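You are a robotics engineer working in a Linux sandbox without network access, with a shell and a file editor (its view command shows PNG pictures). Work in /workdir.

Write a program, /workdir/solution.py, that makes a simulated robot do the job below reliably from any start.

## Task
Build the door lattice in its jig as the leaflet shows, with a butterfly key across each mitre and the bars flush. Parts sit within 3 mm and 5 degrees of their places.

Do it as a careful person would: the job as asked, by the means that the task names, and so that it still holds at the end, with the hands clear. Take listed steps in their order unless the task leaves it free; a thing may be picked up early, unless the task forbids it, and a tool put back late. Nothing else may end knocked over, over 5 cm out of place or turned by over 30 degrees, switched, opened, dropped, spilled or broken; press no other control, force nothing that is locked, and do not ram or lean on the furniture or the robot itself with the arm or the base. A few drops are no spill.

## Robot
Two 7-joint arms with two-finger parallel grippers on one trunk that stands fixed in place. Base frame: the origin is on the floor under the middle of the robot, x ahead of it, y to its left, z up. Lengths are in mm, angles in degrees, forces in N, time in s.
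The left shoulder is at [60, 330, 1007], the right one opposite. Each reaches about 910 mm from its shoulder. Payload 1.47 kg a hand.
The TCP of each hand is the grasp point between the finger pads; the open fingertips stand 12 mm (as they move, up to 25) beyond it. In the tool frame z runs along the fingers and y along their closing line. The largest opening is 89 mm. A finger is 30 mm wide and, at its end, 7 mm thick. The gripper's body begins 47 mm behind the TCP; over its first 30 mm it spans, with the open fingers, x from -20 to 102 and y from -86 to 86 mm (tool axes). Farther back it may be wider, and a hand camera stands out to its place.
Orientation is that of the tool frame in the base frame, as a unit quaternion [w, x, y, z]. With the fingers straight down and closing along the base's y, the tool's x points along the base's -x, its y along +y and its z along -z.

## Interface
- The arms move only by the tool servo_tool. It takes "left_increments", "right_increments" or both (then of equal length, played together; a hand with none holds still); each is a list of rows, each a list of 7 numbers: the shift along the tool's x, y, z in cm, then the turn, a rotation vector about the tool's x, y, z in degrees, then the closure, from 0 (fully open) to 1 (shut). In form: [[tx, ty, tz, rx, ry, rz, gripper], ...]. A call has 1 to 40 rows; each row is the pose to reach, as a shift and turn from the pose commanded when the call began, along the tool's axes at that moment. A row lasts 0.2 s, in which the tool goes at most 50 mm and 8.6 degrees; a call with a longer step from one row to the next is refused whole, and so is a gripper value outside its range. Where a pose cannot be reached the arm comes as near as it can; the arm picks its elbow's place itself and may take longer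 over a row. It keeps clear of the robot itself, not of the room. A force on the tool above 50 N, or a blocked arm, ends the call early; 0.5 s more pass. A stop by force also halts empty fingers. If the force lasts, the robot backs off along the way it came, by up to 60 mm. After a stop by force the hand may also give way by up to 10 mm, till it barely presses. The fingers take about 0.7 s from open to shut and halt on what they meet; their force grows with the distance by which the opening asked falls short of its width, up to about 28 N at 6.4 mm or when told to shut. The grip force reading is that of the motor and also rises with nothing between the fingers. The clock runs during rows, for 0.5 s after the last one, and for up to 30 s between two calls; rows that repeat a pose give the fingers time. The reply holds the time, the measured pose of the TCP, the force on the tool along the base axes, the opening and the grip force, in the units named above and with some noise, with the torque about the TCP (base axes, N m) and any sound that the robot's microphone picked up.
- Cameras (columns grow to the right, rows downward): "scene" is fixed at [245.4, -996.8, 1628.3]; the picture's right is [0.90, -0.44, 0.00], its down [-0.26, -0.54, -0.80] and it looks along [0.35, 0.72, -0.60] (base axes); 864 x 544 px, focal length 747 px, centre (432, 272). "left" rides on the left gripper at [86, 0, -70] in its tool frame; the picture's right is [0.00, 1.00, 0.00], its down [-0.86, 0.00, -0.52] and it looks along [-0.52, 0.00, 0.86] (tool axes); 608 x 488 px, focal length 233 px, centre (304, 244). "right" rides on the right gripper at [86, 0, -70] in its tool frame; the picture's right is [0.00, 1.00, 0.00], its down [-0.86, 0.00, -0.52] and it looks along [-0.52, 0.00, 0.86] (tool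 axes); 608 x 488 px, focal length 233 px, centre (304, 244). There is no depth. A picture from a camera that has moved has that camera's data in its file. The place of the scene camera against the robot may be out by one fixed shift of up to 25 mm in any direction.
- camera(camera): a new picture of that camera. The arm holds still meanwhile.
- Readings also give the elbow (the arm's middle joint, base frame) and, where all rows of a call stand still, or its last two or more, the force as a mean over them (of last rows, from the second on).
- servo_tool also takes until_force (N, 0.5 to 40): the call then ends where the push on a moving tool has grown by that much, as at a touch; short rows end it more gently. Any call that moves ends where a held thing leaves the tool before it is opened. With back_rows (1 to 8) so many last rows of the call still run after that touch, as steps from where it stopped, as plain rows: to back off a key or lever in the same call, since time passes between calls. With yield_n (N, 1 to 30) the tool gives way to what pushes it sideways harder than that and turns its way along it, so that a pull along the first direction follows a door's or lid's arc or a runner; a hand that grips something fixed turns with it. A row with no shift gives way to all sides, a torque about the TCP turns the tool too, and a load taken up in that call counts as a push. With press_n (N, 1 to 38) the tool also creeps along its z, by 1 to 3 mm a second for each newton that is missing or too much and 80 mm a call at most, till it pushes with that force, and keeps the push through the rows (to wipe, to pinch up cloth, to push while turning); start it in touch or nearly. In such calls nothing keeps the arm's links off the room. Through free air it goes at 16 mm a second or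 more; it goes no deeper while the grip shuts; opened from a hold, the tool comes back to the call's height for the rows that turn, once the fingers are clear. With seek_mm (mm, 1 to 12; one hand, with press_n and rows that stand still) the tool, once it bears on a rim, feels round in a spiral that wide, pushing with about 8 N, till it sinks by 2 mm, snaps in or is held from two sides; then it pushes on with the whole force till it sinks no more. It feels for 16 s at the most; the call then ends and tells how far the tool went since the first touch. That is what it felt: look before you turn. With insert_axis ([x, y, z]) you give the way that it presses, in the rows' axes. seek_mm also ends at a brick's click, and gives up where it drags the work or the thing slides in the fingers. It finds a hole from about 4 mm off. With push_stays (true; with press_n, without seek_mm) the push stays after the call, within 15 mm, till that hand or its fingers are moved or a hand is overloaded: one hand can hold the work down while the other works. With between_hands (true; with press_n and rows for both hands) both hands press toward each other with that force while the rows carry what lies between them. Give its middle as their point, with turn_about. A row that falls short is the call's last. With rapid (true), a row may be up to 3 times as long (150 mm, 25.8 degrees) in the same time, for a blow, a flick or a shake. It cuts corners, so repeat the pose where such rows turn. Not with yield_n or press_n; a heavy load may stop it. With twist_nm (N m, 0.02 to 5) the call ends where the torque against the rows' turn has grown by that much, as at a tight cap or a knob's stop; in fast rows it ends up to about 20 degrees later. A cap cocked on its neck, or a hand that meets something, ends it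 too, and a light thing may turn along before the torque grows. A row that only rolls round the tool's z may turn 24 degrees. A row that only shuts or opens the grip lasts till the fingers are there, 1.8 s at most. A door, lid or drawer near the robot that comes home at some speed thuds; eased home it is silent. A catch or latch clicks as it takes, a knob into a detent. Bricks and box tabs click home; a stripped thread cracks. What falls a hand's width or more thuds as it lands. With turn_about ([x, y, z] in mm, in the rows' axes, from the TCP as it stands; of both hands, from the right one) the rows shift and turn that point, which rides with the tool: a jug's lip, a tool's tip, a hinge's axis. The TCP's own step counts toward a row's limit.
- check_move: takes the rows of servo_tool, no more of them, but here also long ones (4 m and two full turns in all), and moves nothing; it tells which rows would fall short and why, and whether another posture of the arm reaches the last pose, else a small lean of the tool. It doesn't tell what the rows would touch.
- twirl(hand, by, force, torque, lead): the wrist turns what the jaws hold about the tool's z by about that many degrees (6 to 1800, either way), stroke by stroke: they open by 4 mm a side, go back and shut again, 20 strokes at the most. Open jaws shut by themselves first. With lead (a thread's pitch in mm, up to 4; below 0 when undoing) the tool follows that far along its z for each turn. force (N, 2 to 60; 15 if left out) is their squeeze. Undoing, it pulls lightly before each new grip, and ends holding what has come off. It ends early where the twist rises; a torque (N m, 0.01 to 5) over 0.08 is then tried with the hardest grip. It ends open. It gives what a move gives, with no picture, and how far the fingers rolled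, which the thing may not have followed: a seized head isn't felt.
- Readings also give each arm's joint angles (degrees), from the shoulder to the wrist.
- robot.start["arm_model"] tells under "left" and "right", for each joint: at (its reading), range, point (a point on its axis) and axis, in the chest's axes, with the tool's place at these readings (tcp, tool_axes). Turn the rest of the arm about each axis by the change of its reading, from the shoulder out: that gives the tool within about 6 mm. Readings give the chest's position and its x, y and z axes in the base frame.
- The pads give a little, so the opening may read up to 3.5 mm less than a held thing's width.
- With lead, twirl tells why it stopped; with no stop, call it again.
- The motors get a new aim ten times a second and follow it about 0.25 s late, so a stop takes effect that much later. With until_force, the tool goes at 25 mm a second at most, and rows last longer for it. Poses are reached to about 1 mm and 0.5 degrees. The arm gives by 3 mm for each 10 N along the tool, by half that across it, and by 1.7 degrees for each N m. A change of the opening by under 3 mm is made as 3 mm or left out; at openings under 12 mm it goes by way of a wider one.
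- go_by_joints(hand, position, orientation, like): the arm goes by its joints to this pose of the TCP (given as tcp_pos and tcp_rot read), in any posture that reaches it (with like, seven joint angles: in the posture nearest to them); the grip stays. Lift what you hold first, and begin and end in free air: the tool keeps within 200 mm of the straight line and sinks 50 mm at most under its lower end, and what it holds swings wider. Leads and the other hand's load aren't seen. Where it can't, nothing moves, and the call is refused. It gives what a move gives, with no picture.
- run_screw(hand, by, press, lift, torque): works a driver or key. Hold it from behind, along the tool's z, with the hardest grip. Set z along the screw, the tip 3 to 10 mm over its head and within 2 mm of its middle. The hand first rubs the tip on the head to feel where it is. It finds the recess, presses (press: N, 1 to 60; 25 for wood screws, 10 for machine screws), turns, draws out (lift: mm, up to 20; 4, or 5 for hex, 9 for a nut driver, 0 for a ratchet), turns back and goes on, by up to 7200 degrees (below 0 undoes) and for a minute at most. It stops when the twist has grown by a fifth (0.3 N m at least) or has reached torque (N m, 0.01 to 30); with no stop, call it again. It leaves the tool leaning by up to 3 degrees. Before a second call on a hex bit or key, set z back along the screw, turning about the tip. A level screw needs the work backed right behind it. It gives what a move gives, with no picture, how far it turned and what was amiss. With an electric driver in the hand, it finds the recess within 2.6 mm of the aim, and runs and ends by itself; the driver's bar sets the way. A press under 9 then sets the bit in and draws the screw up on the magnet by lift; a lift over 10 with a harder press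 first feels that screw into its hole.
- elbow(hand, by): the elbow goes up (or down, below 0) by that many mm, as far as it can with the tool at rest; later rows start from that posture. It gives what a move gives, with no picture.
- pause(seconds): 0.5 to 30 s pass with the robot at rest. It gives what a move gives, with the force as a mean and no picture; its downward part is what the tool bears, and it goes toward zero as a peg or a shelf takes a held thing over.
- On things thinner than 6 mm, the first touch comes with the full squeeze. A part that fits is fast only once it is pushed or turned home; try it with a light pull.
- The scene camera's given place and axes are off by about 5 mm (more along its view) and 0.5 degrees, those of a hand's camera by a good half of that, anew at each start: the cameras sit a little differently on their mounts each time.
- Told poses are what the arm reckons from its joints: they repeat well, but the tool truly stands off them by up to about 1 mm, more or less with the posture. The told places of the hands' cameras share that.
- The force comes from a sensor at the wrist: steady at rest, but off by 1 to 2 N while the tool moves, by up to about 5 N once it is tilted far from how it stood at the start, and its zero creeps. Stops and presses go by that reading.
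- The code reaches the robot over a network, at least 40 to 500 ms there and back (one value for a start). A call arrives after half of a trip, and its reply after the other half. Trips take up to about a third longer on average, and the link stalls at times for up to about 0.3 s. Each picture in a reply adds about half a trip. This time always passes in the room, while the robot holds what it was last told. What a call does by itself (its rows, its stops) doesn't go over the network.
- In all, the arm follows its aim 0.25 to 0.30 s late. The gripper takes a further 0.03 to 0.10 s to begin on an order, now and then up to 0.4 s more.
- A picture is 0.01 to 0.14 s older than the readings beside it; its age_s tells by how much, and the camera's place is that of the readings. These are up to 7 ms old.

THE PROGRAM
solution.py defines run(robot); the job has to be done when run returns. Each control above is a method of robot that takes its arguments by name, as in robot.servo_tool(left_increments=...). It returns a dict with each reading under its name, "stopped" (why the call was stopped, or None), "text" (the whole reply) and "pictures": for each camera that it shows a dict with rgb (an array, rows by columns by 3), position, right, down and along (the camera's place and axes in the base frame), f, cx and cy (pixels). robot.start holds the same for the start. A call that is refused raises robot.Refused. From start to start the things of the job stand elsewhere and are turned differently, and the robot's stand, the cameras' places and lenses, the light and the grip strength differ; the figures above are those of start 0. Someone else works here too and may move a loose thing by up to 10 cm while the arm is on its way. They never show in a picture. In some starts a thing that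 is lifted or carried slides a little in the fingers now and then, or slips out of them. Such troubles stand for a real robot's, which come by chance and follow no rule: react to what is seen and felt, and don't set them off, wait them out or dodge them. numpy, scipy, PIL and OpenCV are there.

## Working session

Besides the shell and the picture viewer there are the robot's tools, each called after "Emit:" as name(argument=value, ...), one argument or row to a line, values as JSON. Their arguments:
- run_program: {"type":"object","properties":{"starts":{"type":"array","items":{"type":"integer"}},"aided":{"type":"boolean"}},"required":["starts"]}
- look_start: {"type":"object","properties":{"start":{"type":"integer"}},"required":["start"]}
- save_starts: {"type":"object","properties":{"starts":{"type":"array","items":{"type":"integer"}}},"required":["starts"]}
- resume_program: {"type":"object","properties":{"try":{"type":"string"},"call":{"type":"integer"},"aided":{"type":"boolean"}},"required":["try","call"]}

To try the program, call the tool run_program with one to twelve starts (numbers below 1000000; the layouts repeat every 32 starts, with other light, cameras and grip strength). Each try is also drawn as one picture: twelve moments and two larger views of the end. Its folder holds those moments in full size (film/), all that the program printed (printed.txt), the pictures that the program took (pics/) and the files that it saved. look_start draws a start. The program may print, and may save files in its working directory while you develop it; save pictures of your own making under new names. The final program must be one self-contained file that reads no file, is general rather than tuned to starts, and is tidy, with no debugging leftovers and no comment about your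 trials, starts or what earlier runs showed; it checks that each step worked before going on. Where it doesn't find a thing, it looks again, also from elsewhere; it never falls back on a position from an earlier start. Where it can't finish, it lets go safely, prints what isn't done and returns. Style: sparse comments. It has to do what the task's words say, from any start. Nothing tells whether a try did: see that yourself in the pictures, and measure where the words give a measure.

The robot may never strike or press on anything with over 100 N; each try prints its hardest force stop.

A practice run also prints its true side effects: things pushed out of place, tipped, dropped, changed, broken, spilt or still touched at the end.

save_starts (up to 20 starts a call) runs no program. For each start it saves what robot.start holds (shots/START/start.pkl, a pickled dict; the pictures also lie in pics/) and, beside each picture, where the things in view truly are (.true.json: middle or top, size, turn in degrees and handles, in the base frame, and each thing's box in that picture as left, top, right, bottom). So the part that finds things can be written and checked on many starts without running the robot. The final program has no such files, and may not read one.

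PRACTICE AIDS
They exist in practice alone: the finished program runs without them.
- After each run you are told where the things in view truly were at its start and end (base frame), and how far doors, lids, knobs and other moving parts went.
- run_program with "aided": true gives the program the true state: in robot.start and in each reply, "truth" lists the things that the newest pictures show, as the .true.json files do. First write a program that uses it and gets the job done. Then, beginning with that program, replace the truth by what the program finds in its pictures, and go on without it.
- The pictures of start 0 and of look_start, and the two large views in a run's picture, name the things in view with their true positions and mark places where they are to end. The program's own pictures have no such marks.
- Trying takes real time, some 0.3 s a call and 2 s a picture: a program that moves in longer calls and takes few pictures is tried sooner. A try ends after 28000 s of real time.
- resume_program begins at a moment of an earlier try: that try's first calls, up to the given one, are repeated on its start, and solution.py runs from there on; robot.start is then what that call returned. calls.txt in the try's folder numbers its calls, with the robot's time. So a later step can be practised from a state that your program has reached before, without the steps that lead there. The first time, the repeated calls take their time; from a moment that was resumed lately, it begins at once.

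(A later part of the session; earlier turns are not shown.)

```bash
cd /workdir && cat src/c_find.py src/d_arm.py
```

```text
# Finding things

CONVINCING = 0.76


def tint(kind, colours, grey):
    """From 0 to 1: how well colours, taken relative to the jig's grey, suit the kind."""
    red, green, blue = np.moveaxis(np.log(colours.clip(1) / grey), -1, 0)

    def ramp(value, low, high):
        return np.clip((value - low) / (high - low), 0, 1)

    if kind in ("jig", "rack"):
        return ramp(red + blue - 2 * green, -0.22, -0.1) * ramp(np.abs(blue - red), 0.2, 0.1) * ramp(green, 0.55, 0.3)
    if kind == "rail":
        return ramp(red - green, 0.14, 0.28)
    glare = ramp(colours[..., 0], 235, 252)
    lit, shaded = ramp(green, -0.35, 0.15), ramp(green, -1.1, -0.7) * ramp(2 * green - red - blue, 0.0, 0.08)
    return ramp(red - blue + 0.13 * glare, 0.08, 0.22) * ramp(red - green, -0.12, 0.0) * np.maximum(lit, shaded)


class TopView:
    """The pictures, laid together on a level plane."""

    def __init__(self, shots, kind, centre, half, height, cell):
        self.cell, self.origin = cell, np.subtract(centre, half)
        xs, ys = (np.arange(c - h, c + h, cell) for c, h in zip(centre, half))
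        grid = np.stack([*np.meshgrid(xs, ys, indexing="ij"), np.full((len(xs), len(ys)), height)], -1)
        layers, total = np.zeros((*grid.shape[:2], 3)), np.zeros(grid.shape[:2])
        for shot in shots:
            pixels = shot.project(grid)
            weight = shot.sees(pixels) * (-unit(grid - shot.eye)[..., 2]) ** 6
            if not weight.any():
                continue
            colours = shot.sample(pixels, cv2.INTER_LINEAR)
            smooth = cv2.GaussianBlur(np.log(colours + 15), (0, 0), 0.9)
            slope = (cv2.Sobel(smooth, -1, 0, 1) + 1j * cv2.Sobel(smooth, -1, 1, 0)) / 8
            doubled = (slope ** 2).sum(2)
            doubled /= np.abs(doubled) + 0.03 ** 2
            layers += weight[..., None] * np.dstack([tint(kind, colours, shot.grey), doubled.real, doubled.imag])
            total += weight
        layers /= total[..., None].clip(1e-9)
        self.tint, self.edges = layers[..., 0].astype(np.float32), layers[..., 1] + 1j * layers[..., 2]

    def at(self, layer, points):
        index = np.rint((points - self.origin) / self.cell).astype(int).clip(0, np.array(layer.shape) - 1)
        return layer[index[..., 0], index[..., 1]]


def footprint(shape, pose, cell, half):
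    image = np.zeros((2 * half + 1, 2 * half + 1), np.uint8)
    for corners in apply(pose, shape.corners):
        outline = np.rint((corners[:, 1::-1] / cell + half) * 16).astype(np.int32)
        cv2.fillConvexPoly(image, cv2.convexHull(outline), 1, shift=4)
    return image


def likely_places(view, shape, taken, most):
    """Places and yaws where a patch of the right tint has the thing's outline."""
    radius = np.linalg.norm(shape.high[:2])
    half = int(radius / view.cell) + 4
    free = view.tint.copy()
    for thing in taken:
        outline = (apply(thing.pose, thing.shape.hull)[:, :2] - view.origin)[:, ::-1] / view.cell
        cv2.fillConvexPoly(free, cv2.convexHull(np.rint(outline).astype(np.int32)), 0)
    best, yaws = np.zeros(free.shape), np.zeros(free.shape)
    for yaw in np.arange(-90, 90, 4 if radius > 50 else 15):
        inside = footprint(shape, flat(0, 0, 0, yaw), view.cell, half)
        ring = cv2.dilate(inside, np.ones((5, 5))) - inside
        score = cv2.filter2D(free, -1, (inside / inside.sum() - 0.7 * ring / ring.sum()).astype(np.float32),
                             borderType=cv2.BORDER_CONSTANT)
        yaws[score > best] = yaw
        best = np.maximum(best, score)
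    cells = np.dstack([*np.indices(best.shape), np.zeros(best.shape)]) * view.cell + (*view.origin, 0)
    for _ in range(most):
        peak = np.unravel_index(best.argmax(), best.shape)
        if best[peak] < 0.22:
            return
        place = flat(*cells[peak], yaws[peak])
        yield place
        best[(np.abs(apply(inv(place), cells)[..., :2]) < shape.high[:2] + 7).all(2)] = 0


def snap_to_edges(shots, kind, place):
    """The pose near this place at which the outline of the top face meets most edges."""
    points, tangents = SHAPES[kind].points, SHAPES[kind].tangents
    top = np.flatnonzero((points[:, 2] > points[:, 2].max() - (4 if kind == "key" else 1))
                         & (np.abs(tangents[:, 2]) < 0.5))
    top = top[::1 + len(top) // 300]
    points, doubled = points[top], -(tangents[top, 0] + 1j * tangents[top, 1]) ** 2
    crosswise = np.abs(tangents[top, 0]) < 0.9
    weights = np.where(crosswise, 1 / max(crosswise.sum(), 1), 1 / max((~crosswise).sum(), 1))
    radius = np.linalg.norm(points[:, :2], axis=1).max()
    half = np.abs(points @ place[:3, :3].T).max(0)[:2] + 25
    view = TopView(shots, kind, place[:2, 3], half, place[2, 3] + points[:, 2].mean(), 1.0)
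    shifts = np.array(list(itertools.product(range(-12, 13), range(-7, 8), [0]))) @ place[:3, :3].T
    yaws = np.arange(-5, 5.1, 0.5) if radius > 50 else np.arange(-90, 90, 4.0)
    if kind == "rail":
        yaws = np.r_[yaws, yaws + 180]
    options = []
    for yaw in yaws:
        pose = place @ flat(0, 0, 0, yaw)
        edges = view.at(view.edges, (apply(pose, points) + shifts[:, None])[..., :2])
        scores = (edges @ (weights * np.conj(doubled * np.exp(2j * np.radians(yaw_of(pose)))))).real
        options.append((scores.max(), frame(shifts[scores.argmax()]) @ pose))
    return max(options, key=lambda option: option[0])[1]


def best_shots(shots, thing):
    """Up to three pictures that show most of the thing from nearest by, the best one first."""
    points = apply(thing.pose, thing.shape.points[::10])
    worth = {shot: np.mean(shot.sees(shot.project(points)) / np.linalg.norm(points - shot.eye, axis=1) ** 3)
             for shot in shots}
    ranked = sorted(shots, key=worth.get, reverse=True)[:3]
    return [shot for shot in ranked if worth[shot] >= 0.3 * worth[ranked[0]]]


def likeness(thing, shots, things, unseen=0.0):
    """Fits the thing on its level; from 0 to 1, how well edges, colour and free room bear it out."""
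    shape, up, others = thing.shape, thing.up, [other for other in things if other is not thing]
    top = (shape.points - 3 * shape.outward * (up == 0))[shape.points @ up > (shape.hull @ up).max() - 3.5]
    shares, weights = [], []
    for shot in best_shots(shots, thing):
        seen = Thing(thing.kind, thing.pose)
        share = (fit_best if thing.kind in FIXTURES else fit_thing)(seen, [shot], others, ON_LEVEL)
        face = apply(seen.pose, top)
        face = face[shot.in_sight(face, seen, others)]
        if len(face) > 0.3 * len(top):
            thing.pose = thing.pose if shares else seen.pose
            colour = tint(thing.kind, shot.sample(shot.project(face[None])), shot.grey).mean()
            shares.append(min(share, 0.3 + colour) * (np.abs(seen.hull - thing.hull).max() < 6))
            weights.append((len(face) / np.linalg.norm(face.mean(0) - shot.eye)) ** 3)
    core = apply(thing.pose, shape.points - 3 * shape.outward)
    thing.note = np.round(shares, 2)  # DBG
    if not shares:
        return unseen
    if any(t.shape.contains(apply(inv(t.pose), core)).mean() > 0.05 for t in others):
        return 0.0
    return (max(shares) + np.average(shares, weights=weights)) / 2


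def merit(option):
    """A plain top fits a notched one too, but not the other way round."""
    share, thing = option
    return share + 0.2 * (share > 0.8 and not thing.plain)


def candidates(kinds, shots, things, region, level):
    """Likeness and pose of things of these like kinds, other than those known, at about this level."""
    shape, fixture = SHAPES[kinds[0]], kinds[0] in FIXTURES
    view = TopView(shots, kinds[0], *region, level + shape.high[2], 4.0 if fixture else 2.5)
    taken = [t for t in things if (fixture or t.kind not in FIXTURES) and t.hull[:, 2].max() > level + 3]
    for place in likely_places(view, shape, taken, 4 if fixture else 14):
        place = raised(place, level)
        near = best_shots(shots, Thing(kinds[0], place))
        options = []
        for kind in kinds:
            thing = Thing(kind, snap_to_edges(near, kind, place))
            if kind == "jig":
                fit_best(thing, near, things, NEAR_LEVEL, (7, 5, 4, 3, 2, 1.5))
            options.append((likeness(thing, near, things), thing))
        for o in options: o[1].notes = [q[0] for q in options]  # DBG
        yield max(options, key=merit)


class Trace:
    """Where a picture shows the colour of a kind of part, though no known thing accounts for it."""

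    def __init__(self, shot, kind, things, level):
        self.shot, size = shot, shot.free.shape
        pixels = np.indices(size)[::-1].transpose(1, 2, 0)
        rays = unit(np.dstack([(pixels - shot.centre) / shot.focal, np.ones(size)])) @ shot.camera[:3, :3].T
        self.depth, alike = (shot.eye[2] - level) / (-rays[..., 2]).clip(1e-3), np.zeros(size, np.uint8)
        for thing in things:
            outline = cv2.convexHull(shot.project(thing.hull).clip(-9999, 9999).astype(np.int32))
            over = np.nonzero(cv2.fillConvexPoly(np.zeros_like(alike), outline, 1) & shot.free)
            depth = ray_lengths(apply(inv(thing.pose), [shot.eye]), rays[over] @ thing.pose[:3, :3],
                                *thing.shape.faces)
            alike[over] = np.where(depth < self.depth[over], thing.pale or thing.kind == kind, alike[over])
            self.depth[over] = np.minimum(depth, self.depth[over])
        self.value = (2 * tint(kind, cv2.GaussianBlur(shot.image, (0, 0), 0.8), shot.grey) - 1) * shot.free
        self.value = np.minimum(self.value, 1.0 - cv2.dilate(alike, np.ones((5, 5))))
        for jig in (thing for thing in things if thing.kind == "jig"):
            reach = (shot.eye[2] - level - 20) / (-rays[..., 2:]).clip(1e-3)
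            self.value = np.minimum(self.value, in_work_area(jig, shot.eye + reach * rays))

    def at(self, points):
        """From -1 to 1: how much the picture speaks for the part's being at each point."""
        row, column = np.moveaxis(np.rint(self.shot.project(points)[..., ::-1]).astype(int)
                                  .clip(0, np.array(self.value.shape) - 1), -1, 0)
        hidden = np.linalg.norm(self.shot.eye - points, axis=-1) > self.depth[row, column] + 2
        return np.where(hidden, -0.25, self.value[row, column])


def coverage(traces, surface, poses):
    """For each pose, the pixels within the part's outline that have its colour, less those that haven't."""
    points, normals = (vectors @ poses[..., :3, :3].swapaxes(-1, -2) for vectors in surface)
    points, total = points + poses[..., None, :3, 3], 0.0
    for trace in traces:
        sight = trace.shot.eye - points
        areas = (sight * normals).sum(-1).clip(0) * trace.shot.focal ** 2 / np.linalg.norm(sight, axis=-1) ** 3
        total += (areas * trace.at(points)).sum(-1)
    return total


def scattered(random, size, shift, turn):
    """Random poses with these spreads."""
    poses = np.tile(np.eye(4), (*size, 1, 1))
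    turns = Rotation.from_euler("xyz", random.normal(0, turn, (np.prod(size), 3)), degrees=True)
    poses[..., :3, :3] = turns.as_matrix().reshape(*size, 3, 3)
    poses[..., :3, 3] = random.normal(0, shift, (*size, 3))
    return poses


def covering_poses(kind, traces, seeds, random):
    """Unlike poses near the seeds at which the part fills a patch of its colour, the best one first."""
    shape = SHAPES[kind]
    centre, half = shape.hull.mean(0), (shape.high - shape.low) / 2
    points, normals = shape.surface(240)
    swell = 1 + 4 / half
    surface, halo = (points - centre, normals), ((points - centre) * swell, normals * swell.prod() / swell)

    def fill(poses):
        return coverage(traces, surface, poses) - 0.3 * coverage(traces, halo, poses)

    def climb(poses, spreads):
        for spread in spreads:
            steps = scattered(random, (len(poses), 16), spread * np.sqrt(half / 9),
                              np.degrees(1.5 * spread / np.sqrt(half @ half - half ** 2)))
            steps[:, 0] = np.eye(4)
            options = poses[:, None] @ steps
            scores = fill(options)
            poses = options[np.arange(len(poses)), scores.argmax(1)][np.argsort(-scores.max(1))[:-1]]
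        return poses

    poses = scattered(random, (4000,), 2, (360, 360 if kind == "key" else 7, 360))
    poses[:, :3, 3] += random.choice(seeds, len(poses))
    poses = climb(poses[np.argsort(-fill(poses))[:50]], np.geomspace(6, 1.2, 25))
    turns = np.array([frame(turn=(roll, 0, 0)) for roll in range(0, 360, 45)])
    poses = climb((poses[:6, None] @ turns).reshape(-1, 4, 4), np.geomspace(3, 0.5, 25))
    poses = (poses[:, None] @ np.array([np.eye(4), frame(turn=(0, 180, 0))])).reshape(-1, 4, 4)
    found = []
    for pose in poses @ frame(-centre):
        if all(max(apart(pose, twin)) > 20 for other in found for twin in like_poses(kind, other)):
            found.append(pose)
    return found[:16]


def find_stray(kind, shots, things, region, level, random):
    """Likeness and pose of what looks most like a part that lies anyhow, also on other things."""
    traces = [Trace(shot, kind, things, level) for shot in shots]
    centre, half = np.array([*region[0], level + 30]), np.array([*region[1], 30])
    seeds = random.uniform(centre - half, centre + half, (int(half.prod() / 10), 3))
    seeds = seeds[sum(trace.at(seeds) for trace in traces) > 1.2]
    if not len(seeds):
        return 0.0, None
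    options, surface, middle = [], SHAPES[kind].surface(3000), frame(SHAPES[kind].hull.mean(0))
    poses = covering_poses(kind, traces, seeds, random)
    for rolls in ((-25, 25), (0,), ()):
        for pose in poses:
            part = Thing(kind, pose)
            fit_thing(part, best_shots(shots, part), things, ANYHOW, (6, 4, 3, 2, 1.5))
            share = likeness(part, shots, things) * (part.hull[:, 2].min() < level + 50)
            options.append((merit((share, part)) * coverage(traces, surface, part.pose), share, part))
        options.sort(key=lambda option: (option[1] > CONVINCING, option[0]), reverse=True)
        poses = [part.pose @ middle @ frame(turn=(roll, 0, 0)) @ frame(turn=(0, pitch, 0)) @ inv(middle)
                 for _, _, part in options[:3] for roll in rolls for pitch in (0, 180)]
    return options[0][1:]


def fit_held(part, shot, things):
    """Moves a held part to where it now sits; a great change has to show clearly to be believed."""
    expected, fits, others = part.pose, [], [thing for thing in things if thing is not part]
    pads = flat(*apply(shot.tool, (0, 0, 15)), heading_of(shot.tool))

    def consider(sunk, turn, doubt, *method):
        seen = Thing(part.kind, raised(pads @ frame(turn=turn) @ inv(pads) @ expected, -sunk))
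        share = fit_thing(seen, [shot], others, *method)
        shift, angle = (seen.hull - part.hull).mean(0), apart(seen.pose, expected)[1]
        if not sunk or shift[2] < -1:
            fits.append((share - doubt - 0.01 * np.linalg.norm(shift) - 0.004 * angle, share, seen.pose))

    consider(0, (0, 0, 0), 0.0, IN_PLANE, (2, 1.5, 1.5))
    consider(0, (0, 0, 0), 0.02, IN_PLANE)
    for sunk in (2.5, 5, 8) if max(fit[1] for fit in fits) < 0.9 else ():
        consider(sunk, (0, 0, 0), 0.12, (0.5, 0.5, 4, 0.02, 0.01, 1))
    if part.kind == "key":
        pads[:3, 3] = part.hull.mean(0)
        for sunk, roll in itertools.product((0, 4), range(-40, 41, 10)):
            consider(sunk, (0, roll, 0), 0.2 + 0.02 * sunk, (2, 1, 4, 3, 8, 3), (7, 5, 3, 2, 1.5), pads)
    elif max(fit[1] for fit in fits) < 0.72:
        for sunk, pitch in itertools.product((0, 3, 7), (0, -6, 6, -14, 14, -24, 24)):
            consider(sunk, (0, pitch, 0), 0.12, (5, 1, 5, 3, 5, 5), (7, 5, 3, 2, 1.5), pads)
    scores, shares, poses = (np.array(column) for column in zip(*fits))
    if part.kind == "key":
        # Its few edges fit at several rolls; its outline tells them apart.
        trace = Trace(shot, "key", [thing for thing in others if thing.pale], 0.0)
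        covered = coverage([trace], part.shape.surface(3000), poses)
        scores += covered * max(covered.max(), 0) / 4e5
    part.pose = poses[scores.argmax()]
    part.note = scores.argmax(), shares[:2].max(), fits  # DBG
    return shares[scores.argmax()]


# Arms

class Trouble(Exception):
    """A step that didn't work out and may be tried again."""


class Arm:
    def __init__(self, robot, side):
        self.robot, self.side = robot, side
        self.sign = 1 if side == "left" else -1
        model, chest = robot.start["arm_model"][side], np.array(robot.start["chest position"])
        self.zero, self.limits = np.array(model["at"]), np.array(model["range"])
        self.points, self.axes = np.array(model["point"]) + chest, unit(np.array(model["axis"]))
        self.rest = frame(model["tcp"] + chest, turn_of(np.array(model["tool_axes"]).T))
        self.shoulder = self.points[0]
        self.upper_arm, self.forearm = np.linalg.norm(self.points[[0, 4]] - self.points[3], axis=1)
        self.kink = np.arccos(abs(unit(self.points[4] - self.points[3]) @ self.axes[4]))
        wrist = apply(inv(self.rest), self.points[4])
        self.wrist_back, self.wrist_aside = -wrist[2], np.hypot(*wrist[:2])
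        self.closure, self.told_mounts, self.mount_error = 0.0, [], np.eye(4)
        self.held, self.grip, self.width, self.snug = None, None, 0.0, False
        self.read(robot.start)
        self.aim = self.pose
        # Both turn true poses into the arm's own: over the whole bench, and where it last looked.
        self.bias, self.drift = np.eye(4), np.eye(4)

    def read(self, reply):
        w, x, y, z = reply[self.side + "_tcp_rot"]
        self.pose = frame(reply[self.side + "_tcp_pos"], Rotation.from_quat([x, y, z, w]).as_rotvec(degrees=True))
        self.joints = np.array(reply[self.side + "_joint angles"])
        self.opening, self.squeeze = reply[self.side + "_width"], reply[self.side + "_grasp_force"]
        self.force = np.array(reply[self.side + "_ft_force"])  # DBG

    def arrive(self, reply, goal):
        """Takes in the reply to a move; tells why it was stopped, if it was."""
        self.read(reply)
        stopped, (distance, angle) = reply["stopped"], apart(self.pose, goal)
        self.aim = self.pose if stopped or distance > 2 or angle > 1 else goal
        if self.held and (abs(self.opening - self.width) > 3 or "left the tool" in (stopped or "")):
            self.held.pose = self.pose @ self.grip
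            raise Trouble(f"the {self.held.kind} slipped out of the fingers")
        if distance > 10 and not stopped:
            raise Trouble("the arm fell short of a pose")
        return stopped

    def forward(self, joints):
        motion, points, axes = np.eye(4), [], []
        for point, axis, angle in zip(self.points, self.axes, joints - self.zero):
            points.append(apply(motion, point))
            axes.append(motion[:3, :3] @ axis)
            link = frame(turn=axis * angle)
            link[:3, 3] = point - link[:3, :3] @ point
            motion = motion @ link
        return motion @ self.rest, np.array(points), np.array(axes)

    def stretch(self, pose):
        """How far the elbow (mm) and the wrist (degrees) are from being straight at this tool pose."""
        along = pose[:3, 2]
        offset = pose[:3, 3] - self.wrist_back * along - self.shoulder
        ahead, aside = offset @ along, np.linalg.norm(np.cross(offset, along)) - self.wrist_aside
        span = np.hypot(ahead, aside)
        cosine = (span ** 2 + self.forearm ** 2 - self.upper_arm ** 2) / (2 * span * self.forearm)
        bend = np.arctan2(aside, ahead) - np.arccos(min(cosine, 1)) - self.kink
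        return self.upper_arm + self.forearm - span, np.degrees(bend)

    def twist(self, pose):
        """The tool's heading, counted from the direction in which the arm reaches."""
        offset = pose[:3, 3] - self.wrist_back * pose[:3, 2] - self.shoulder
        return wrap(heading_of(pose) - np.degrees(np.arctan2(offset[1], offset[0])))

    def posture(self, pose):
        """Joint angles that reach the pose with the elbow up and the wrist straight, or None."""
        offset = pose[:3, 3] - self.wrist_back * pose[:3, 2] - self.shoulder
        joints = np.array([np.degrees(np.arctan2(offset[1], offset[0])) * self.axes[0, 2], 25, 0, 95, 0, 50,
                           -self.twist(pose) * (self.axes[6] @ self.rest[:3, 2])])
        low, high = self.limits[:, 0] + 6, self.limits[:, 1] - 6
        low[3] = 27
        for count in range(50):
            reached, points, axes = self.forward(joints)
            error = np.r_[(pose - reached)[:3, 3] / 300, np.radians(turn_of(pose @ inv(reached)))]
            if count > 20 and np.abs(error).max() < 3e-4:
                return joints
            slope = np.vstack([np.cross(axes, reached[:3, 3] - points).T / 300, axes.T])
            ease = -np.radians(joints) * (0, 0, 0.5, 0, 0.12, 0, 0) * (count < 20)
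            step = ease + slope.T @ np.linalg.solve(slope @ slope.T + 1e-4 * np.eye(6), error - slope @ ease)
            joints = np.clip(joints + np.degrees(step) * min(1, 0.4 / (np.abs(step).max() + 1e-9)), low, high)
        return None

    def play(self, poses, **options):
        """Follows the poses, one a row."""
        rows = []
        for pose in poses:
            step = inv(self.aim) @ pose
            rows.append([float(v) for v in (*step[:3, 3] / 10, *turn_of(step), self.closure)])
        try:
            reply = self.robot.servo_tool(**{self.side + "_increments": rows}, **options)
        except self.robot.Refused as refusal:
            raise Trouble(f"a move was refused: {refusal}") from refusal
        return self.arrive(reply, poses[-1])

    def glide(self, *goals, stride=20.0, **options):
        """Goes straight from pose to pose, by stride mm a row."""
        poses = [self.aim]
        for goal in goals:
            distance, angle = apart(poses[-1], goal)
            count = int(np.clip(max(distance / stride, angle / 6) + 1, 1, 38 // len(goals)))
            poses += [between(poses[-1], goal, k / count) for k in range(1, count + 1)]
        return self.play(poses[1:] + poses[-1:], **options)

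    def open_to(self, opening):
        self.closure = float(np.clip(1 - opening / FULL_OPENING, 0, 1))
        self.play([self.aim] * 2)

    def hold(self, part, snug):
        """Notes that the fingers have shut on the part."""
        self.held, self.width, self.snug = part, self.opening, snug
        self.grip = inv(self.aim) @ self.drift @ part.pose
        if self.opening < 3:
            raise Trouble(f"the {part.kind} slipped out of the fingers")

    def let_go(self):
        """Opens the fingers a little; in a snug grip, not so far that their backs jam in the notches."""
        for spare in (1.9, 2.4, 2.2, 1.6, 2.7, 1.1) * 4 if self.snug else (4.4, 6):
            self.open_to(self.width + spare)
            if self.snug: dbg('loosen', round(self.opening - self.width, 1), spare, self.squeeze)  # DBG
            if self.squeeze < 1 and 0.25 < self.opening - self.width < (2.45 if self.snug else 9):
                return
            self.open_to(0)
        raise Trouble("the fingers don't come free")

    def work_down(self, seat, force, radius):
        """Lowers the tool to the seat and circles where it catches; gives the height that is left."""
        self.glide(raised(seat, -3), stride=2, until_force=5)
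        for _ in range(3):
            left = self.pose[2, 3] - seat[2, 3]
            dbg('   caught', round(left, 2), (self.pose - seat)[:2, 3], self.force)  # DBG
            if left < 1.3:
                break
            here = raised(seat, left - 1.2)
            circle = [frame((radius * np.cos(a), radius * np.sin(a), 0)) @ here for a in np.arange(14) / 2]
            self.play(circle + [here] * 2)
            self.glide(raised(seat, -3), stride=2, until_force=force)
            if self.pose[2, 3] - seat[2, 3] > left - 1:
                break
        return self.pose[2, 3] - seat[2, 3]

    def outline(self):
        """Corners of the hand and of what it holds, in the tool frame."""
        corners = corners_of(hand_boxes(self.opening)).reshape(-1, 3)
        return np.vstack([corners, apply(self.grip, self.held.shape.hull)]) if self.held else corners

    def sweep(self, goal):
        """The poses that a move by the joints passes through."""
        joints = self.posture(goal)
        if joints is None:
            raise Trouble("a pose is out of reach")
        return [self.forward(step)[0] for step in np.linspace(self.joints, joints, 11)]

    def swing(self, goal, splits=3):
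        """Goes through free air by the joints, in pieces that keep near the straight line."""
        poses = self.sweep(goal)
        lowest = np.array([apply(pose, self.outline())[:, 2].min() for pose in poses])
        sag = (np.linspace(lowest[0], lowest[-1], len(poses)) - lowest).max()
        bulge = poses[5][:3, 3] - (poses[0][:3, 3] + goal[:3, 3]) / 2
        turned = flat(0, 0, 0, wrap(np.diff([heading_of(pose) for pose in poses])).sum() / 2)
        middle = between(turned @ poses[0], inv(turned) @ goal, 0.5)
        middle[:3, 3] = poses[5][:3, 3] - bulge
        if splits and (sag > 7 or np.linalg.norm(bulge) > 25) and self.posture(middle) is not None:
            self.swing(middle, splits - 1)
            self.swing(goal, splits - 1)
        elif not self.set_joints(goal, self.posture(goal)) and self.glide(middle, goal, stride=30):
            raise Trouble("the hand met something on its way")

    def set_joints(self, goal, joints):
        """Tells whether the robot found a way to the pose, with about these joint angles."""
        x, y, z, w = (float(v) for v in Rotation.from_matrix(goal[:3, :3]).as_quat())
        try:
            reply = self.robot.go_by_joints(hand=self.side, position=goal[:3, 3].tolist(),
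                                            orientation=[w, x, y, z], like=joints.tolist())
        except self.robot.Refused:
            dbg('refused', goal[:3, 3], self.joints, joints.round())  # DBG
            return False
        if self.arrive(reply, goal):
            raise Trouble("the hand met something on its way")
        return True

    def unwind(self, place):
        """Turns the wrist back if it has flipped over, at a place with room above and ahead."""
        if abs(self.joints[4]) > 100 and self.joints[5] < -15:
            dbg('UNWIND', self.joints)  # DBG
            with contextlib.suppress(Trouble):
                self.glide(place)
            for joints in np.linspace(self.joints, self.posture(place), 6)[1:]:
                self.set_joints(self.forward(joints)[0], joints)

    def shoot(self):
        picture = self.robot.camera(camera=self.side)["pictures"][self.side]
        axes = np.array([picture["right"], picture["down"], picture["along"]]).T
        told = frame(picture["position"], turn_of(axes))
        mount = inv(self.pose) @ told
        self.told_mounts.append(np.r_[mount[:3, 3], turn_of(mount)])
        mount = frame(*np.median(self.told_mounts, axis=0).reshape(2, 3))
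        return Shot(picture, inv(self.bias) @ told @ self.mount_error, mount @ self.mount_error, self.opening)
```

```bash
cd /workdir && cat src/e_plan.py src/f_bench.py
```

```text
# Planning

MEETING_POINT, PASSING_ROOM, STAND_OFF = (520, 0, BENCH_HEIGHT + 140), 18.0, 90.0


@functools.lru_cache(maxsize=None)
def hand_points(opening):
    """Points along the edges of the hand's boxes, close together near the fingertips."""
    points = []
    for corners, (i, j) in itertools.product(corners_of(hand_boxes(opening)), BOX_EDGES):
        spacing = 2.2 if min(corners[i, 2], corners[j, 2]) > 0 else 4 if corners[j, 2] > 0 else 12
        points += list(np.linspace(corners[i], corners[j], int(np.linalg.norm(corners[j] - corners[i]) / spacing) + 2))
    return np.array(points)


def leaflet_gap(jig, points):
    """Distance of the points from the leaflet, which leans back from the jig's far edge."""
    x, y, z = np.moveaxis(apply(inv(jig.pose), points), -1, 0)
    return np.maximum.reduce([0.5 * z - 0.866 * (x - JIG_HALF - 6), np.abs(y) - 360, z - 275]).min(-1)


def viewpoint(arm, jig, point, distance, twist=0.0, lean=25.0):
    """A tool pose in reach from which the camera sees the point above the fingers."""
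    toward = unit((point - arm.shoulder) * (1, 1, 0))
    heading = np.degrees(np.arctan2(toward[1], toward[0])) + twist
    pose = leaning(point, heading, lean) @ frame(-(CAMERA_PLACE + distance * GAZE))
    while arm.stretch(pose)[0] < 30 or leaflet_gap(jig, apply(pose, hand_points(FULL_OPENING))) < 25:
        pose = frame(-10 * toward) @ pose
    return pose


class Relief:
    """Heights of the known things around a point, also grown sideways by several margins."""

    MARGINS, CELL, HALF = (0.5, 1.0, 1.5, 2.5, 4.0, 6.0), 0.5, 170

    def __init__(self, jig, things, centre):
        self.jig, self.origin = jig, centre[:2] - self.HALF
        # The leaflet stands no nearer than a part that has fallen at its foot.
        self.leaflet_margin = min(3, leaflet_gap(jig, [centre]) - 12)
        size = int(2 * self.HALF / self.CELL)
        self.heights = np.full((size, size), jig.pose[2, 3], np.float32)
        prisms = [corners for thing in things for corners in apply(thing.pose, thing.shape.corners)]
        prisms += list(apply(jig.pose, corners_of([box(-91, 91, -91, 91, 0, JIG_PLATE)])))
        cells = np.indices((size, size)).transpose(1, 2, 0) * self.CELL + self.origin
        for corners in prisms:
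            low, high = self.index(corners.min(0) - 1), self.index(corners.max(0) + 1)
            window = np.s_[low[0]:high[0], low[1]:high[1]]
            sides = ConvexHull(corners[:, :2]).equations
            inside = (cells[window] @ sides[:, :2].T + sides[:, 2] < 0.01).all(2)
            self.heights[window] = np.maximum(self.heights[window], inside * corners[:, 2].max())

    def index(self, points):
        index = np.rint((points[..., :2] - self.origin) / self.CELL).astype(int).clip(0, len(self.heights) - 1)
        return index[..., 0], index[..., 1]

    def grown(self):
        kernels = [cv2.getStructuringElement(cv2.MORPH_ELLIPSE, (int(2 * m / self.CELL) + 1,) * 2) for m in self.MARGINS]
        return np.dstack([cv2.dilate(self.heights, kernel) for kernel in kernels])

    def clearance(self, tool, opening):
        points = apply(tool, hand_points(opening))
        if leaflet_gap(self.jig, points) < self.leaflet_margin:
            return 0.0
        points = points[points[:, 2] < self.jig.pose[2, 3] + 60]
        free = (self.grown[self.index(points)] + 0.9 < points[:, 2:]).all(0)
        return max(itertools.compress(self.MARGINS, free), default=0.0)


class Grip:
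    """A way to hold a part; the toe lies between the lowest corners of the two pads."""

    def __init__(self, toe, heading, lean, width, cost, spares=(4.6, 8.6, 13), lying=np.eye(4)):
        self.pose = inv(lying) @ leaning(toe, heading, lean) @ frame((15 * np.sign(lean), 0, -tip_length(width)))
        self.width, self.openings, self.cost = width, [width + spare for spare in spares], cost
        self.snug = spares[0] < 3
        self.note = (np.round(toe, 1), heading, lean, width, turn_of(lying).round())  # DBG


def grips_across(width, top, toe_heights, places, lying=np.eye(4)):
    for (toe, extra), place, heading, lean in itertools.product(toe_heights, places, (0, 180), (10, 20, 30, 40)):
        slope = np.tan(np.radians(lean))
        back = (min((top - toe) / slope, 28) - (top - toe) * slope) / 2 * np.cos(np.radians(heading))
        yield Grip((place - back, 0, toe), heading, lean, width,
                   extra + abs(place) / 30 + abs(lean - 21) / 20, lying=lying)


def rail_grips():
    yield from grips_across(32, 22, ((5, 0), (10, 0.5), (15, 3)), (0, 25, -25, 50, -50))
    # With the fingertips in two pockets, the hand can stand in front of the rail.
    for (place, width), lean in itertools.product(((0, 43.3), (46, 31.3), (-46, 31.3)), (14, 18, 22, 26)):
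        toe = (place, 11.2 + 30 * np.cos(np.radians(lean)), 4.3)
        yield Grip(toe, -90, lean, width, 1 + abs(place) / 40 + lean / 10, (2.0,))


def bar_grips(notches_up):
    yield from grips_across(8, 18, ((6.8, 0), (11.5, 2)), (0, 46))
    comb_up = resting("upper bar", (0 if notches_up else 180, 0, 0))
    for place, width in ((0, 42.9), (46, 30.9), (-46, 30.9)):
        for lean in (15, 25, 35, 45) if notches_up else ():
            yield Grip((place, -2, 10.3), 90, lean, width, 1 + abs(place) / 40 + lean / 25, (2.4,))
        # A bar that leans in a slot of the rack leaves room only in its notches, from the side.
        for depth, height, lean in ((1.5, 10.3, 92), (1, 11.6, 106), (0, 12.7, 123)):
            yield Grip((place, depth, height), 90, lean, width, 5 + abs(place) / 20 - depth, (2.4,), comb_up)


def key_grips():
    for (toe, extra), lean in itertools.product(((5.0, 0), (9.5, 1)), (10, 20, 30, 40)):
        yield Grip((0, -7, toe), 90, lean, 27.7, extra + abs(lean - 16) / 12)
        yield Grip((-14.5, 0, toe), 0, lean, 15.6, extra + 4 + lean / 30)


def toppled_grips(kind):
    """Grips for a part that has fallen over; by a corner, a key can be tipped through a right angle."""
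    if kind == "key":
        turns = [turn_of(frame(turn=(0, pitch, 0)) @ frame(turn=turn))
                 for turn in ((0, 0, 0), (0, 0, 90), (90, 0, 0)) for pitch in (0, 45, 90)]
        places, cost = (0,), 5
    else:
        turns, places, cost = ((90, 0, 0), (-90, 0, 0), (180, 0, 0)), (0, 46, -46), 0
    for turn in turns:
        lying = resting(kind, turn)
        _, width, top = np.ptp(apply(lying, SHAPES[kind].hull), axis=0)
        toes = ((max(1.8, top - 13), cost), (max(top / 2, top - 7), cost + 4))
        yield from grips_across(width, top, toes, places, lying)


GRIPS = {kind: [*grips, *toppled_grips(kind)] for kind, grips in (
    ("rail", rail_grips()), ("key", key_grips()), ("lower bar", bar_grips(True)), ("upper bar", bar_grips(False)))}
Hold = collections.namedtuple("Hold", "cost pose opening")
Plan = collections.namedtuple("Plan", "cost part arm grip opening start goal relay", defaults=[None])


def strain(arm, tool):
    """How awkward this tool pose is for the arm."""
    slack, bend = np.minimum(arm.stretch(tool), arm.stretch(raised(tool, 50)))
    twist = abs(arm.twist(tool))
    if slack < 10 or bend < 0 or twist > 150:
        return np.inf
    return 40 / slack + (twist / 110) ** 2 + max(0, slack - 400) / 60 + max(0, 1 - bend / 10)


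def holds(jig, things, arms, part, picking=True):
    """For each arm and grip that can hold the part: the cost, the part's pose and the opening."""
    relief, options = Relief(jig, things if part.askew else things + [part], part.hull.mean(0)), {}
    for pose, grip in itertools.product(like_poses(part.kind, part.pose), GRIPS[part.kind]):
        tool = pose @ grip.pose
        costs = [strain(arm, tool) for arm in arms if tool[2, 2] < -0.4 and abs(tool[2, 1]) < 0.72]
        if min(costs, default=np.inf) < np.inf:
            gap, opening = max((relief.clearance(tool, o), -o) for o in grip.openings[:3 if picking else 1])
            for arm, cost in zip(arms, costs if gap else ()):
                cost += (3 if picking else 0.5) / gap
                if cost < options.get((arm, grip), (np.inf,))[0]:
                    options[arm, grip] = Hold(cost, pose, -opening)
    return options


def in_reach(way, hold):
    arm, grip = way
    return arm.posture(hold.pose @ grip.pose) is not None


def best_plan(part, takes, gives, setbacks):
    """The easiest arm and grip that serve both for taking the part and for putting it down."""
    costs = {way: takes[way].cost + gives[way].cost + way[1].cost + setbacks[way] for way in takes if way in gives}
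    for way in sorted(costs, key=costs.get)[:6]:
        if in_reach(way, takes[way]) and in_reach(way, gives[way]):
            return Plan(costs[way], part, *way, takes[way].opening, takes[way].pose, gives[way].pose)
    return None


def hands_gap(tool, opening, other_tool, other_opening):
    points = apply(inv(other_tool) @ tool, hand_points(opening))[:, None]
    boxes = corners_of(hand_boxes(other_opening))
    return np.maximum(boxes.min(1) - points, points - boxes.max(1)).max(2).min()


@functools.lru_cache(maxsize=None)
def meeting(kind, giver, grip, taker, next_grip):
    """Strain and pose of a part in mid-air, as each arm takes it, where both can hold it; or None."""
    options = []
    for twin in like_poses(kind, np.eye(4)):
        tools = np.array([grip.pose, twin @ next_grip.pose])
        if (np.ptp(tools[:, 0, 3]) < 40
                or hands_gap(tools[0], grip.width + PASSING_ROOM, tools[1], next_grip.width + PASSING_ROOM) < 25):
            continue
        roll = np.degrees(np.arctan2(-tools[:, 1, 2].sum(), -tools[:, 2, 2].sum()))
        for yaw, extra in itertools.product(range(0, 360, 30), (0, -15, 15)):
            pose = flat(*MEETING_POINT, yaw) @ frame(turn=(roll + extra, 0, 0))
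            giving, taking = pose @ tools
            if apply(giving - taking, (0, 0, -250))[1] * giver.sign > 200:
                options.append((strain(giver, giving) + strain(taker, taking) + abs(extra) / 50, pose, pose @ twin))
    for cost, pose, same in sorted(options, key=lambda option: option[0])[:3]:
        ends = [(arm, tool @ frame((0, 0, -back))) for back in (0, STAND_OFF)
                for arm, tool in ((giver, pose @ grip.pose), (taker, same @ next_grip.pose))]
        if cost < np.inf and all(arm.posture(tool) is not None for arm, tool in ends):
            return cost, pose, same
    return None


def relay_plan(part, takes, gives, setbacks):
    """The easiest way for one arm to take the part and for the other to put it down."""
    def costs(ways):
        return {way: hold.cost + way[1].cost + setbacks[way] for way, hold in ways.items() if not way[1].snug}

    firsts, seconds = costs(takes), costs(gives)
    pairs = {(a, b): firsts[a] + seconds[b] for a in firsts for b in seconds if a[0] is not b[0]}
    for first, second in sorted(pairs, key=pairs.get):
        take, give, met = takes[first], gives[second], meeting(part.kind, *first, *second)
        if met and in_reach(first, take) and in_reach(second, give):
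            relay = Plan(0.0, part, *second, second[1].width + PASSING_ROOM, met[2], give.pose)
            return Plan(pairs[first, second] + met[0], part, *first, take.opening, take.pose, met[1], relay)
    return None


def cheapest(plans):
    return min(filter(None, plans), key=lambda plan: plan.cost, default=None)


def lattice_places():
    """Name, kind and pose in the jig of every part, in the order of the leaflet."""
    sides = (("near", -90), ("right", 0), ("far", 90), ("left", 180))
    for name, yaw in sides:
        yield f"{name} rail", "rail", flat(0, 0, JIG_FLOOR, yaw) @ flat(0, -RAIL_OFFSET, 0)
    for (near, x), (side, y) in itertools.product((("far", 1), ("near", -1)), (("left", 1), ("right", -1))):
        yield f"{near} {side} key", "key", flat(x * RAIL_OFFSET, y * RAIL_OFFSET, FRAME_TOP - 8, -45 * x * y)
    for number, line in enumerate(BAR_LINES, 1):
        yield f"lower bar {number}", "lower bar", flat(-line, 0, FRAME_TOP - 18, 90)
    for number, line in enumerate(BAR_LINES, 1):
        yield f"upper bar {number}", "upper bar", flat(0, -line, FRAME_TOP - 18)


PLACES = {name: Thing(kind, pose) for name, kind, pose in lattice_places()}


# The bench

class Bench:
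    """The arms, what is known of the things on the bench, and the ways to look at them."""

    def __init__(self, robot):
        self.arms = [Arm(robot, side) for side in ("left", "right")]
        self.jig, self.rack, self.things = None, None, []
        self.glimpse, self.random = None, np.random.default_rng(0)

    @property
    def level(self):
        return self.jig.pose[2, 3] if self.jig else BENCH_HEIGHT

    def spot(self, x, y):
        return apply(self.jig.pose, (x, y, 0))

    def others(self, part):
        return [thing for thing in self.things if thing is not part]

    def loose(self, *kinds):
        return [thing for thing in self.things if thing.kind in kinds and not thing.settled]

    def missing(self, *kinds):
        return [kind for kind in kinds if sum(thing.kind == kind for thing in self.things) < 4]

    def aloft(self, arm, pose):
        lowest = min(apply(pose, arm.outline())[:, 2].min(), pose[2, 3] - 37)
        return raised(pose, max(0, self.level + TRAVEL_HEIGHT - lowest))

    def rise(self, arm):
        if apart(arm.aim, self.aloft(arm, arm.aim))[0] > 3:
            arm.glide(self.aloft(arm, arm.aim), stride=10)

    def cross(self, arm, goal):
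        """Goes over the bench, by way of the front if the leaflet is in the way."""
        self.rise(arm)
        arm.unwind(self.parking(arm))
        if min(leaflet_gap(self.jig, apply(pose, arm.outline())) for pose in arm.sweep(goal)[1:-1]) < 20:
            for pose in (arm.aim, goal):
                back = self.spot(-30, 0)[0] - pose[0, 3]
                if back < -5:
                    arm.swing(frame((back, 0, 0)) @ pose)
        arm.swing(goal)

    def parking(self, arm, heading=0):
        return leaning((400, 520 * arm.sign, self.level + 260), heading * arm.sign, 10)

    def park(self, arm):
        if apart(arm.pose, self.parking(arm))[0] > 20:
            self.cross(arm, self.parking(arm))

    def travel(self, arm, goal):
        """Sends the other arm aside and goes to the goal from above."""
        self.park(self.arms[arm is self.arms[0]])
        above = self.aloft(arm, goal)
        self.cross(arm, above)
        if apart(above, goal)[0] > 1 and arm.glide(goal, stride=5, until_force=6):
            raise Trouble("the hand met something on its way down")

    def look(self, arm):
        """A picture that is placed by the nearer of jig and rack."""
        shot = arm.shoot()
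        told = shot.tool
        if arm.held:
            arm.held.pose = told @ arm.grip
        landmarks = [thing for thing in self.others(self.rack) if thing.settled]
        if self.rack and apart(told, self.rack.pose)[0] < apart(told, self.jig.pose)[0]:
            landmarks = [self.rack]
        fit_camera(shot, self.things, landmarks)
        arm.drift = arm.bias @ told @ inv(shot.tool)
        return shot

    def visit(self, arm, poses):
        """Brings the open hand to each of the poses that it can reach, one at a time."""
        for pose in poses:
            if arm.posture(pose) is not None:
                self.travel(arm, pose)
                if arm.closure:
                    arm.open_to(FULL_OPENING)
                yield

    def find_jig(self):
        for x, y, height in ((440, 200, 300), (400, 170, 340), (470, 260, 320)):
            for arm in self.arms:
                arm.swing(leaning((x, y * arm.sign, self.level + height), 0, 36), 0)
            for arm in self.arms[::-1]:
                for share, jig in candidates(["jig"], [arm.shoot()], [], ((650, 0), (350, 500)), self.level):
                    dbg('jig', share, six(jig.pose))  # DBG
                    if share > 0.6:
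                        self.jig = Thing("jig", flat(*jig.pose[:3, 3], (yaw_of(jig.pose) + 45) % 90 - 45), True)
                        self.things.append(self.jig)
                        return
        raise Trouble("the jig wasn't found")

    def calibrate(self, arm):
        """Learns how the camera sits on the hand; gives the jig's pose as this arm reckons it."""
        shots, jig = [], Thing("jig", self.jig.pose)
        angles = ((0, 22), (50, 35), (115, 5), (0, 52), (-50, 35), (-115, 5), (0, -8))
        for distance in (260, 300, 230):
            poses = [viewpoint(arm, self.jig, self.spot(-20, 0), distance, *angle) for angle in angles]
            shots += [arm.shoot() for _ in self.visit(arm, poses)]
            error = fit_mount(shots, jig)
            if error is not None:
                arm.mount_error = error
                return jig.pose
        raise Trouble("the jig can't be seen well enough")

    def tour(self, count):
        """Looks over the whole bench, from other places each time, and takes stock."""
        stops = ((-150, 90, 18), (-150, 270, 18), (-150, 450, 18), (110, 460, 36), (90, 280, 33), (50, 90, 25))
        distance, twist = ((230, 0), (280, 35), (250, -35))[count % 3]
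        shots, region = [], (self.spot(60, 0)[:2], (305, 600 + 40 * min(count, 2)))
        for arm in self.arms:
            poses = [viewpoint(arm, self.jig, self.spot(x, y * arm.sign), distance, twist * arm.sign, lean)
                     for x, y, lean in stops]
            shots += [self.look(arm) for _ in self.visit(arm, poses)]
        dbg('tour', shots=shots, things=self.things)  # DBG
        for share, rack in () if self.rack else candidates(["rack"], shots, self.things, region, self.level):
            if share > 0.5:
                self.rack, rack.settled = rack, True
                self.things.append(rack)
                break
        self.take_stock(shots, region)
        if self.rack:
            likeness(self.rack, shots, self.things)

    def survey(self):
        self.find_jig()
        left, right = self.arms
        self.jig.pose = self.calibrate(right)
        left.bias = self.calibrate(left) @ inv(self.jig.pose)
        for count in range(3):
            if self.missing(*GRIPS):
                self.tour(count)

    def inspect(self, point, distance=220):
        """Pictures of a place from three sides."""
        point = np.array([*point[:2], self.level + 15])
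        arm = min(self.arms, key=lambda arm: np.linalg.norm(point - arm.shoulder)
                  + 0.3 * np.linalg.norm(point - arm.pose[:3, 3]))
        poses = [viewpoint(arm, self.jig, point, distance, *angle) for angle in ((55, 36), (0, 16), (-55, 36))]
        shots = [self.look(arm) for _ in self.visit(arm, poses)]
        if not shots:
            raise Trouble("a place can't be looked at")
        dbg('inspect', point, shots=shots, things=self.things)  # DBG
        return shots

    def take_stock(self, shots, region):
        """Forgets the loose parts that aren't where they were, and seeks all that are missing."""
        for part in self.loose(*GRIPS):
            within = (np.abs(part.pose[:2, 3] - region[0]) < region[1]).all()
            if within and likeness(part, shots, self.things, unseen=1.0) < CONVINCING - 0.04:
                dbg('gone', part.kind, six(part.pose), part.note)  # DBG
                self.things.remove(part)
        searches = [(kinds, region, 0) for kinds in (["rail"], BARS, ["key"])]
        if self.rack:
            searches.insert(1, (BARS, (self.rack.pose[:2, 3], (115, 130)), 5))
        for kinds, area, height in searches:
            found = candidates(kinds, shots, self.things, area, self.level + height)
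            for share, part in found if self.missing(*kinds) else ():
                plausible = part.kind == "rail" or in_work_area(self.jig, part.pose[:3, 3])
                if share > CONVINCING and plausible and self.missing(part.kind):
                    dbg('found', part.kind, round(share, 2), six(part.pose))  # DBG
                    self.things.append(part)
                if not self.missing(*kinds):
                    break
        self.glimpse = None
        for kind in self.missing(*GRIPS)[::-1]:
            while self.missing(kind):
                share, part = find_stray(kind, shots, self.things, region, self.level, self.random)
                if part: dbg('anyhow', kind, round(share, 2), six(part.pose))  # DBG
                if not share or not in_work_area(self.jig, part.hull.mean(0)):
                    break
                if share < CONVINCING:
                    self.glimpse = part
                    break
                self.things.append(part)

    def search(self, kind, last_seen, count):
        """Looks where a part last was, then where something like it shows, then over the whole bench."""
        self.glimpse = last_seen
        for everywhere in (False, False, True, False):
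            if everywhere:
                self.tour(count)
            elif self.glimpse:
                point = self.glimpse.pose[:2, 3]
                self.take_stock(self.inspect(point, 200 + 25 * (count % 3)), (point, (260, 260)))
            if not self.missing(kind):
                return

    def free_spots(self, part, turn):
        """Poses on the bench with room all round, the handy ones first."""
        others, lying = self.others(part), resting(part.kind, turn)
        taken = cKDTree(np.vstack([apply(thing.pose, thing.shape.points)[:, :2] for thing in others]))
        fixtures = [thing for thing in others if thing.kind in FIXTURES]
        spots = [self.spot(x, y) for x in range(-185, 100, 15) for y in range(-450, 451, 25)]
        used = []
        for spot, yaw in itertools.product(sorted(spots, key=lambda s: np.hypot(s[0] - 480, s[1])), range(0, 360, 30)):
            pose = flat(*spot, yaw) @ lying
            points = apply(pose, part.shape.points[::12])
            if (in_work_area(self.jig, points, 20).all()
                    and all(yaw != old or np.linalg.norm(spot - at) > 90 for at, old in used)
                    and not any(t.shape.contains(apply(inv(t.pose), [spot + (0, 0, 3)]))[0] for t in fixtures)
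                    and taken.query(points[:, :2])[0].min() > 18 and leaflet_gap(self.jig, points) > 20):
                used.append((spot, yaw))
                yield pose
```

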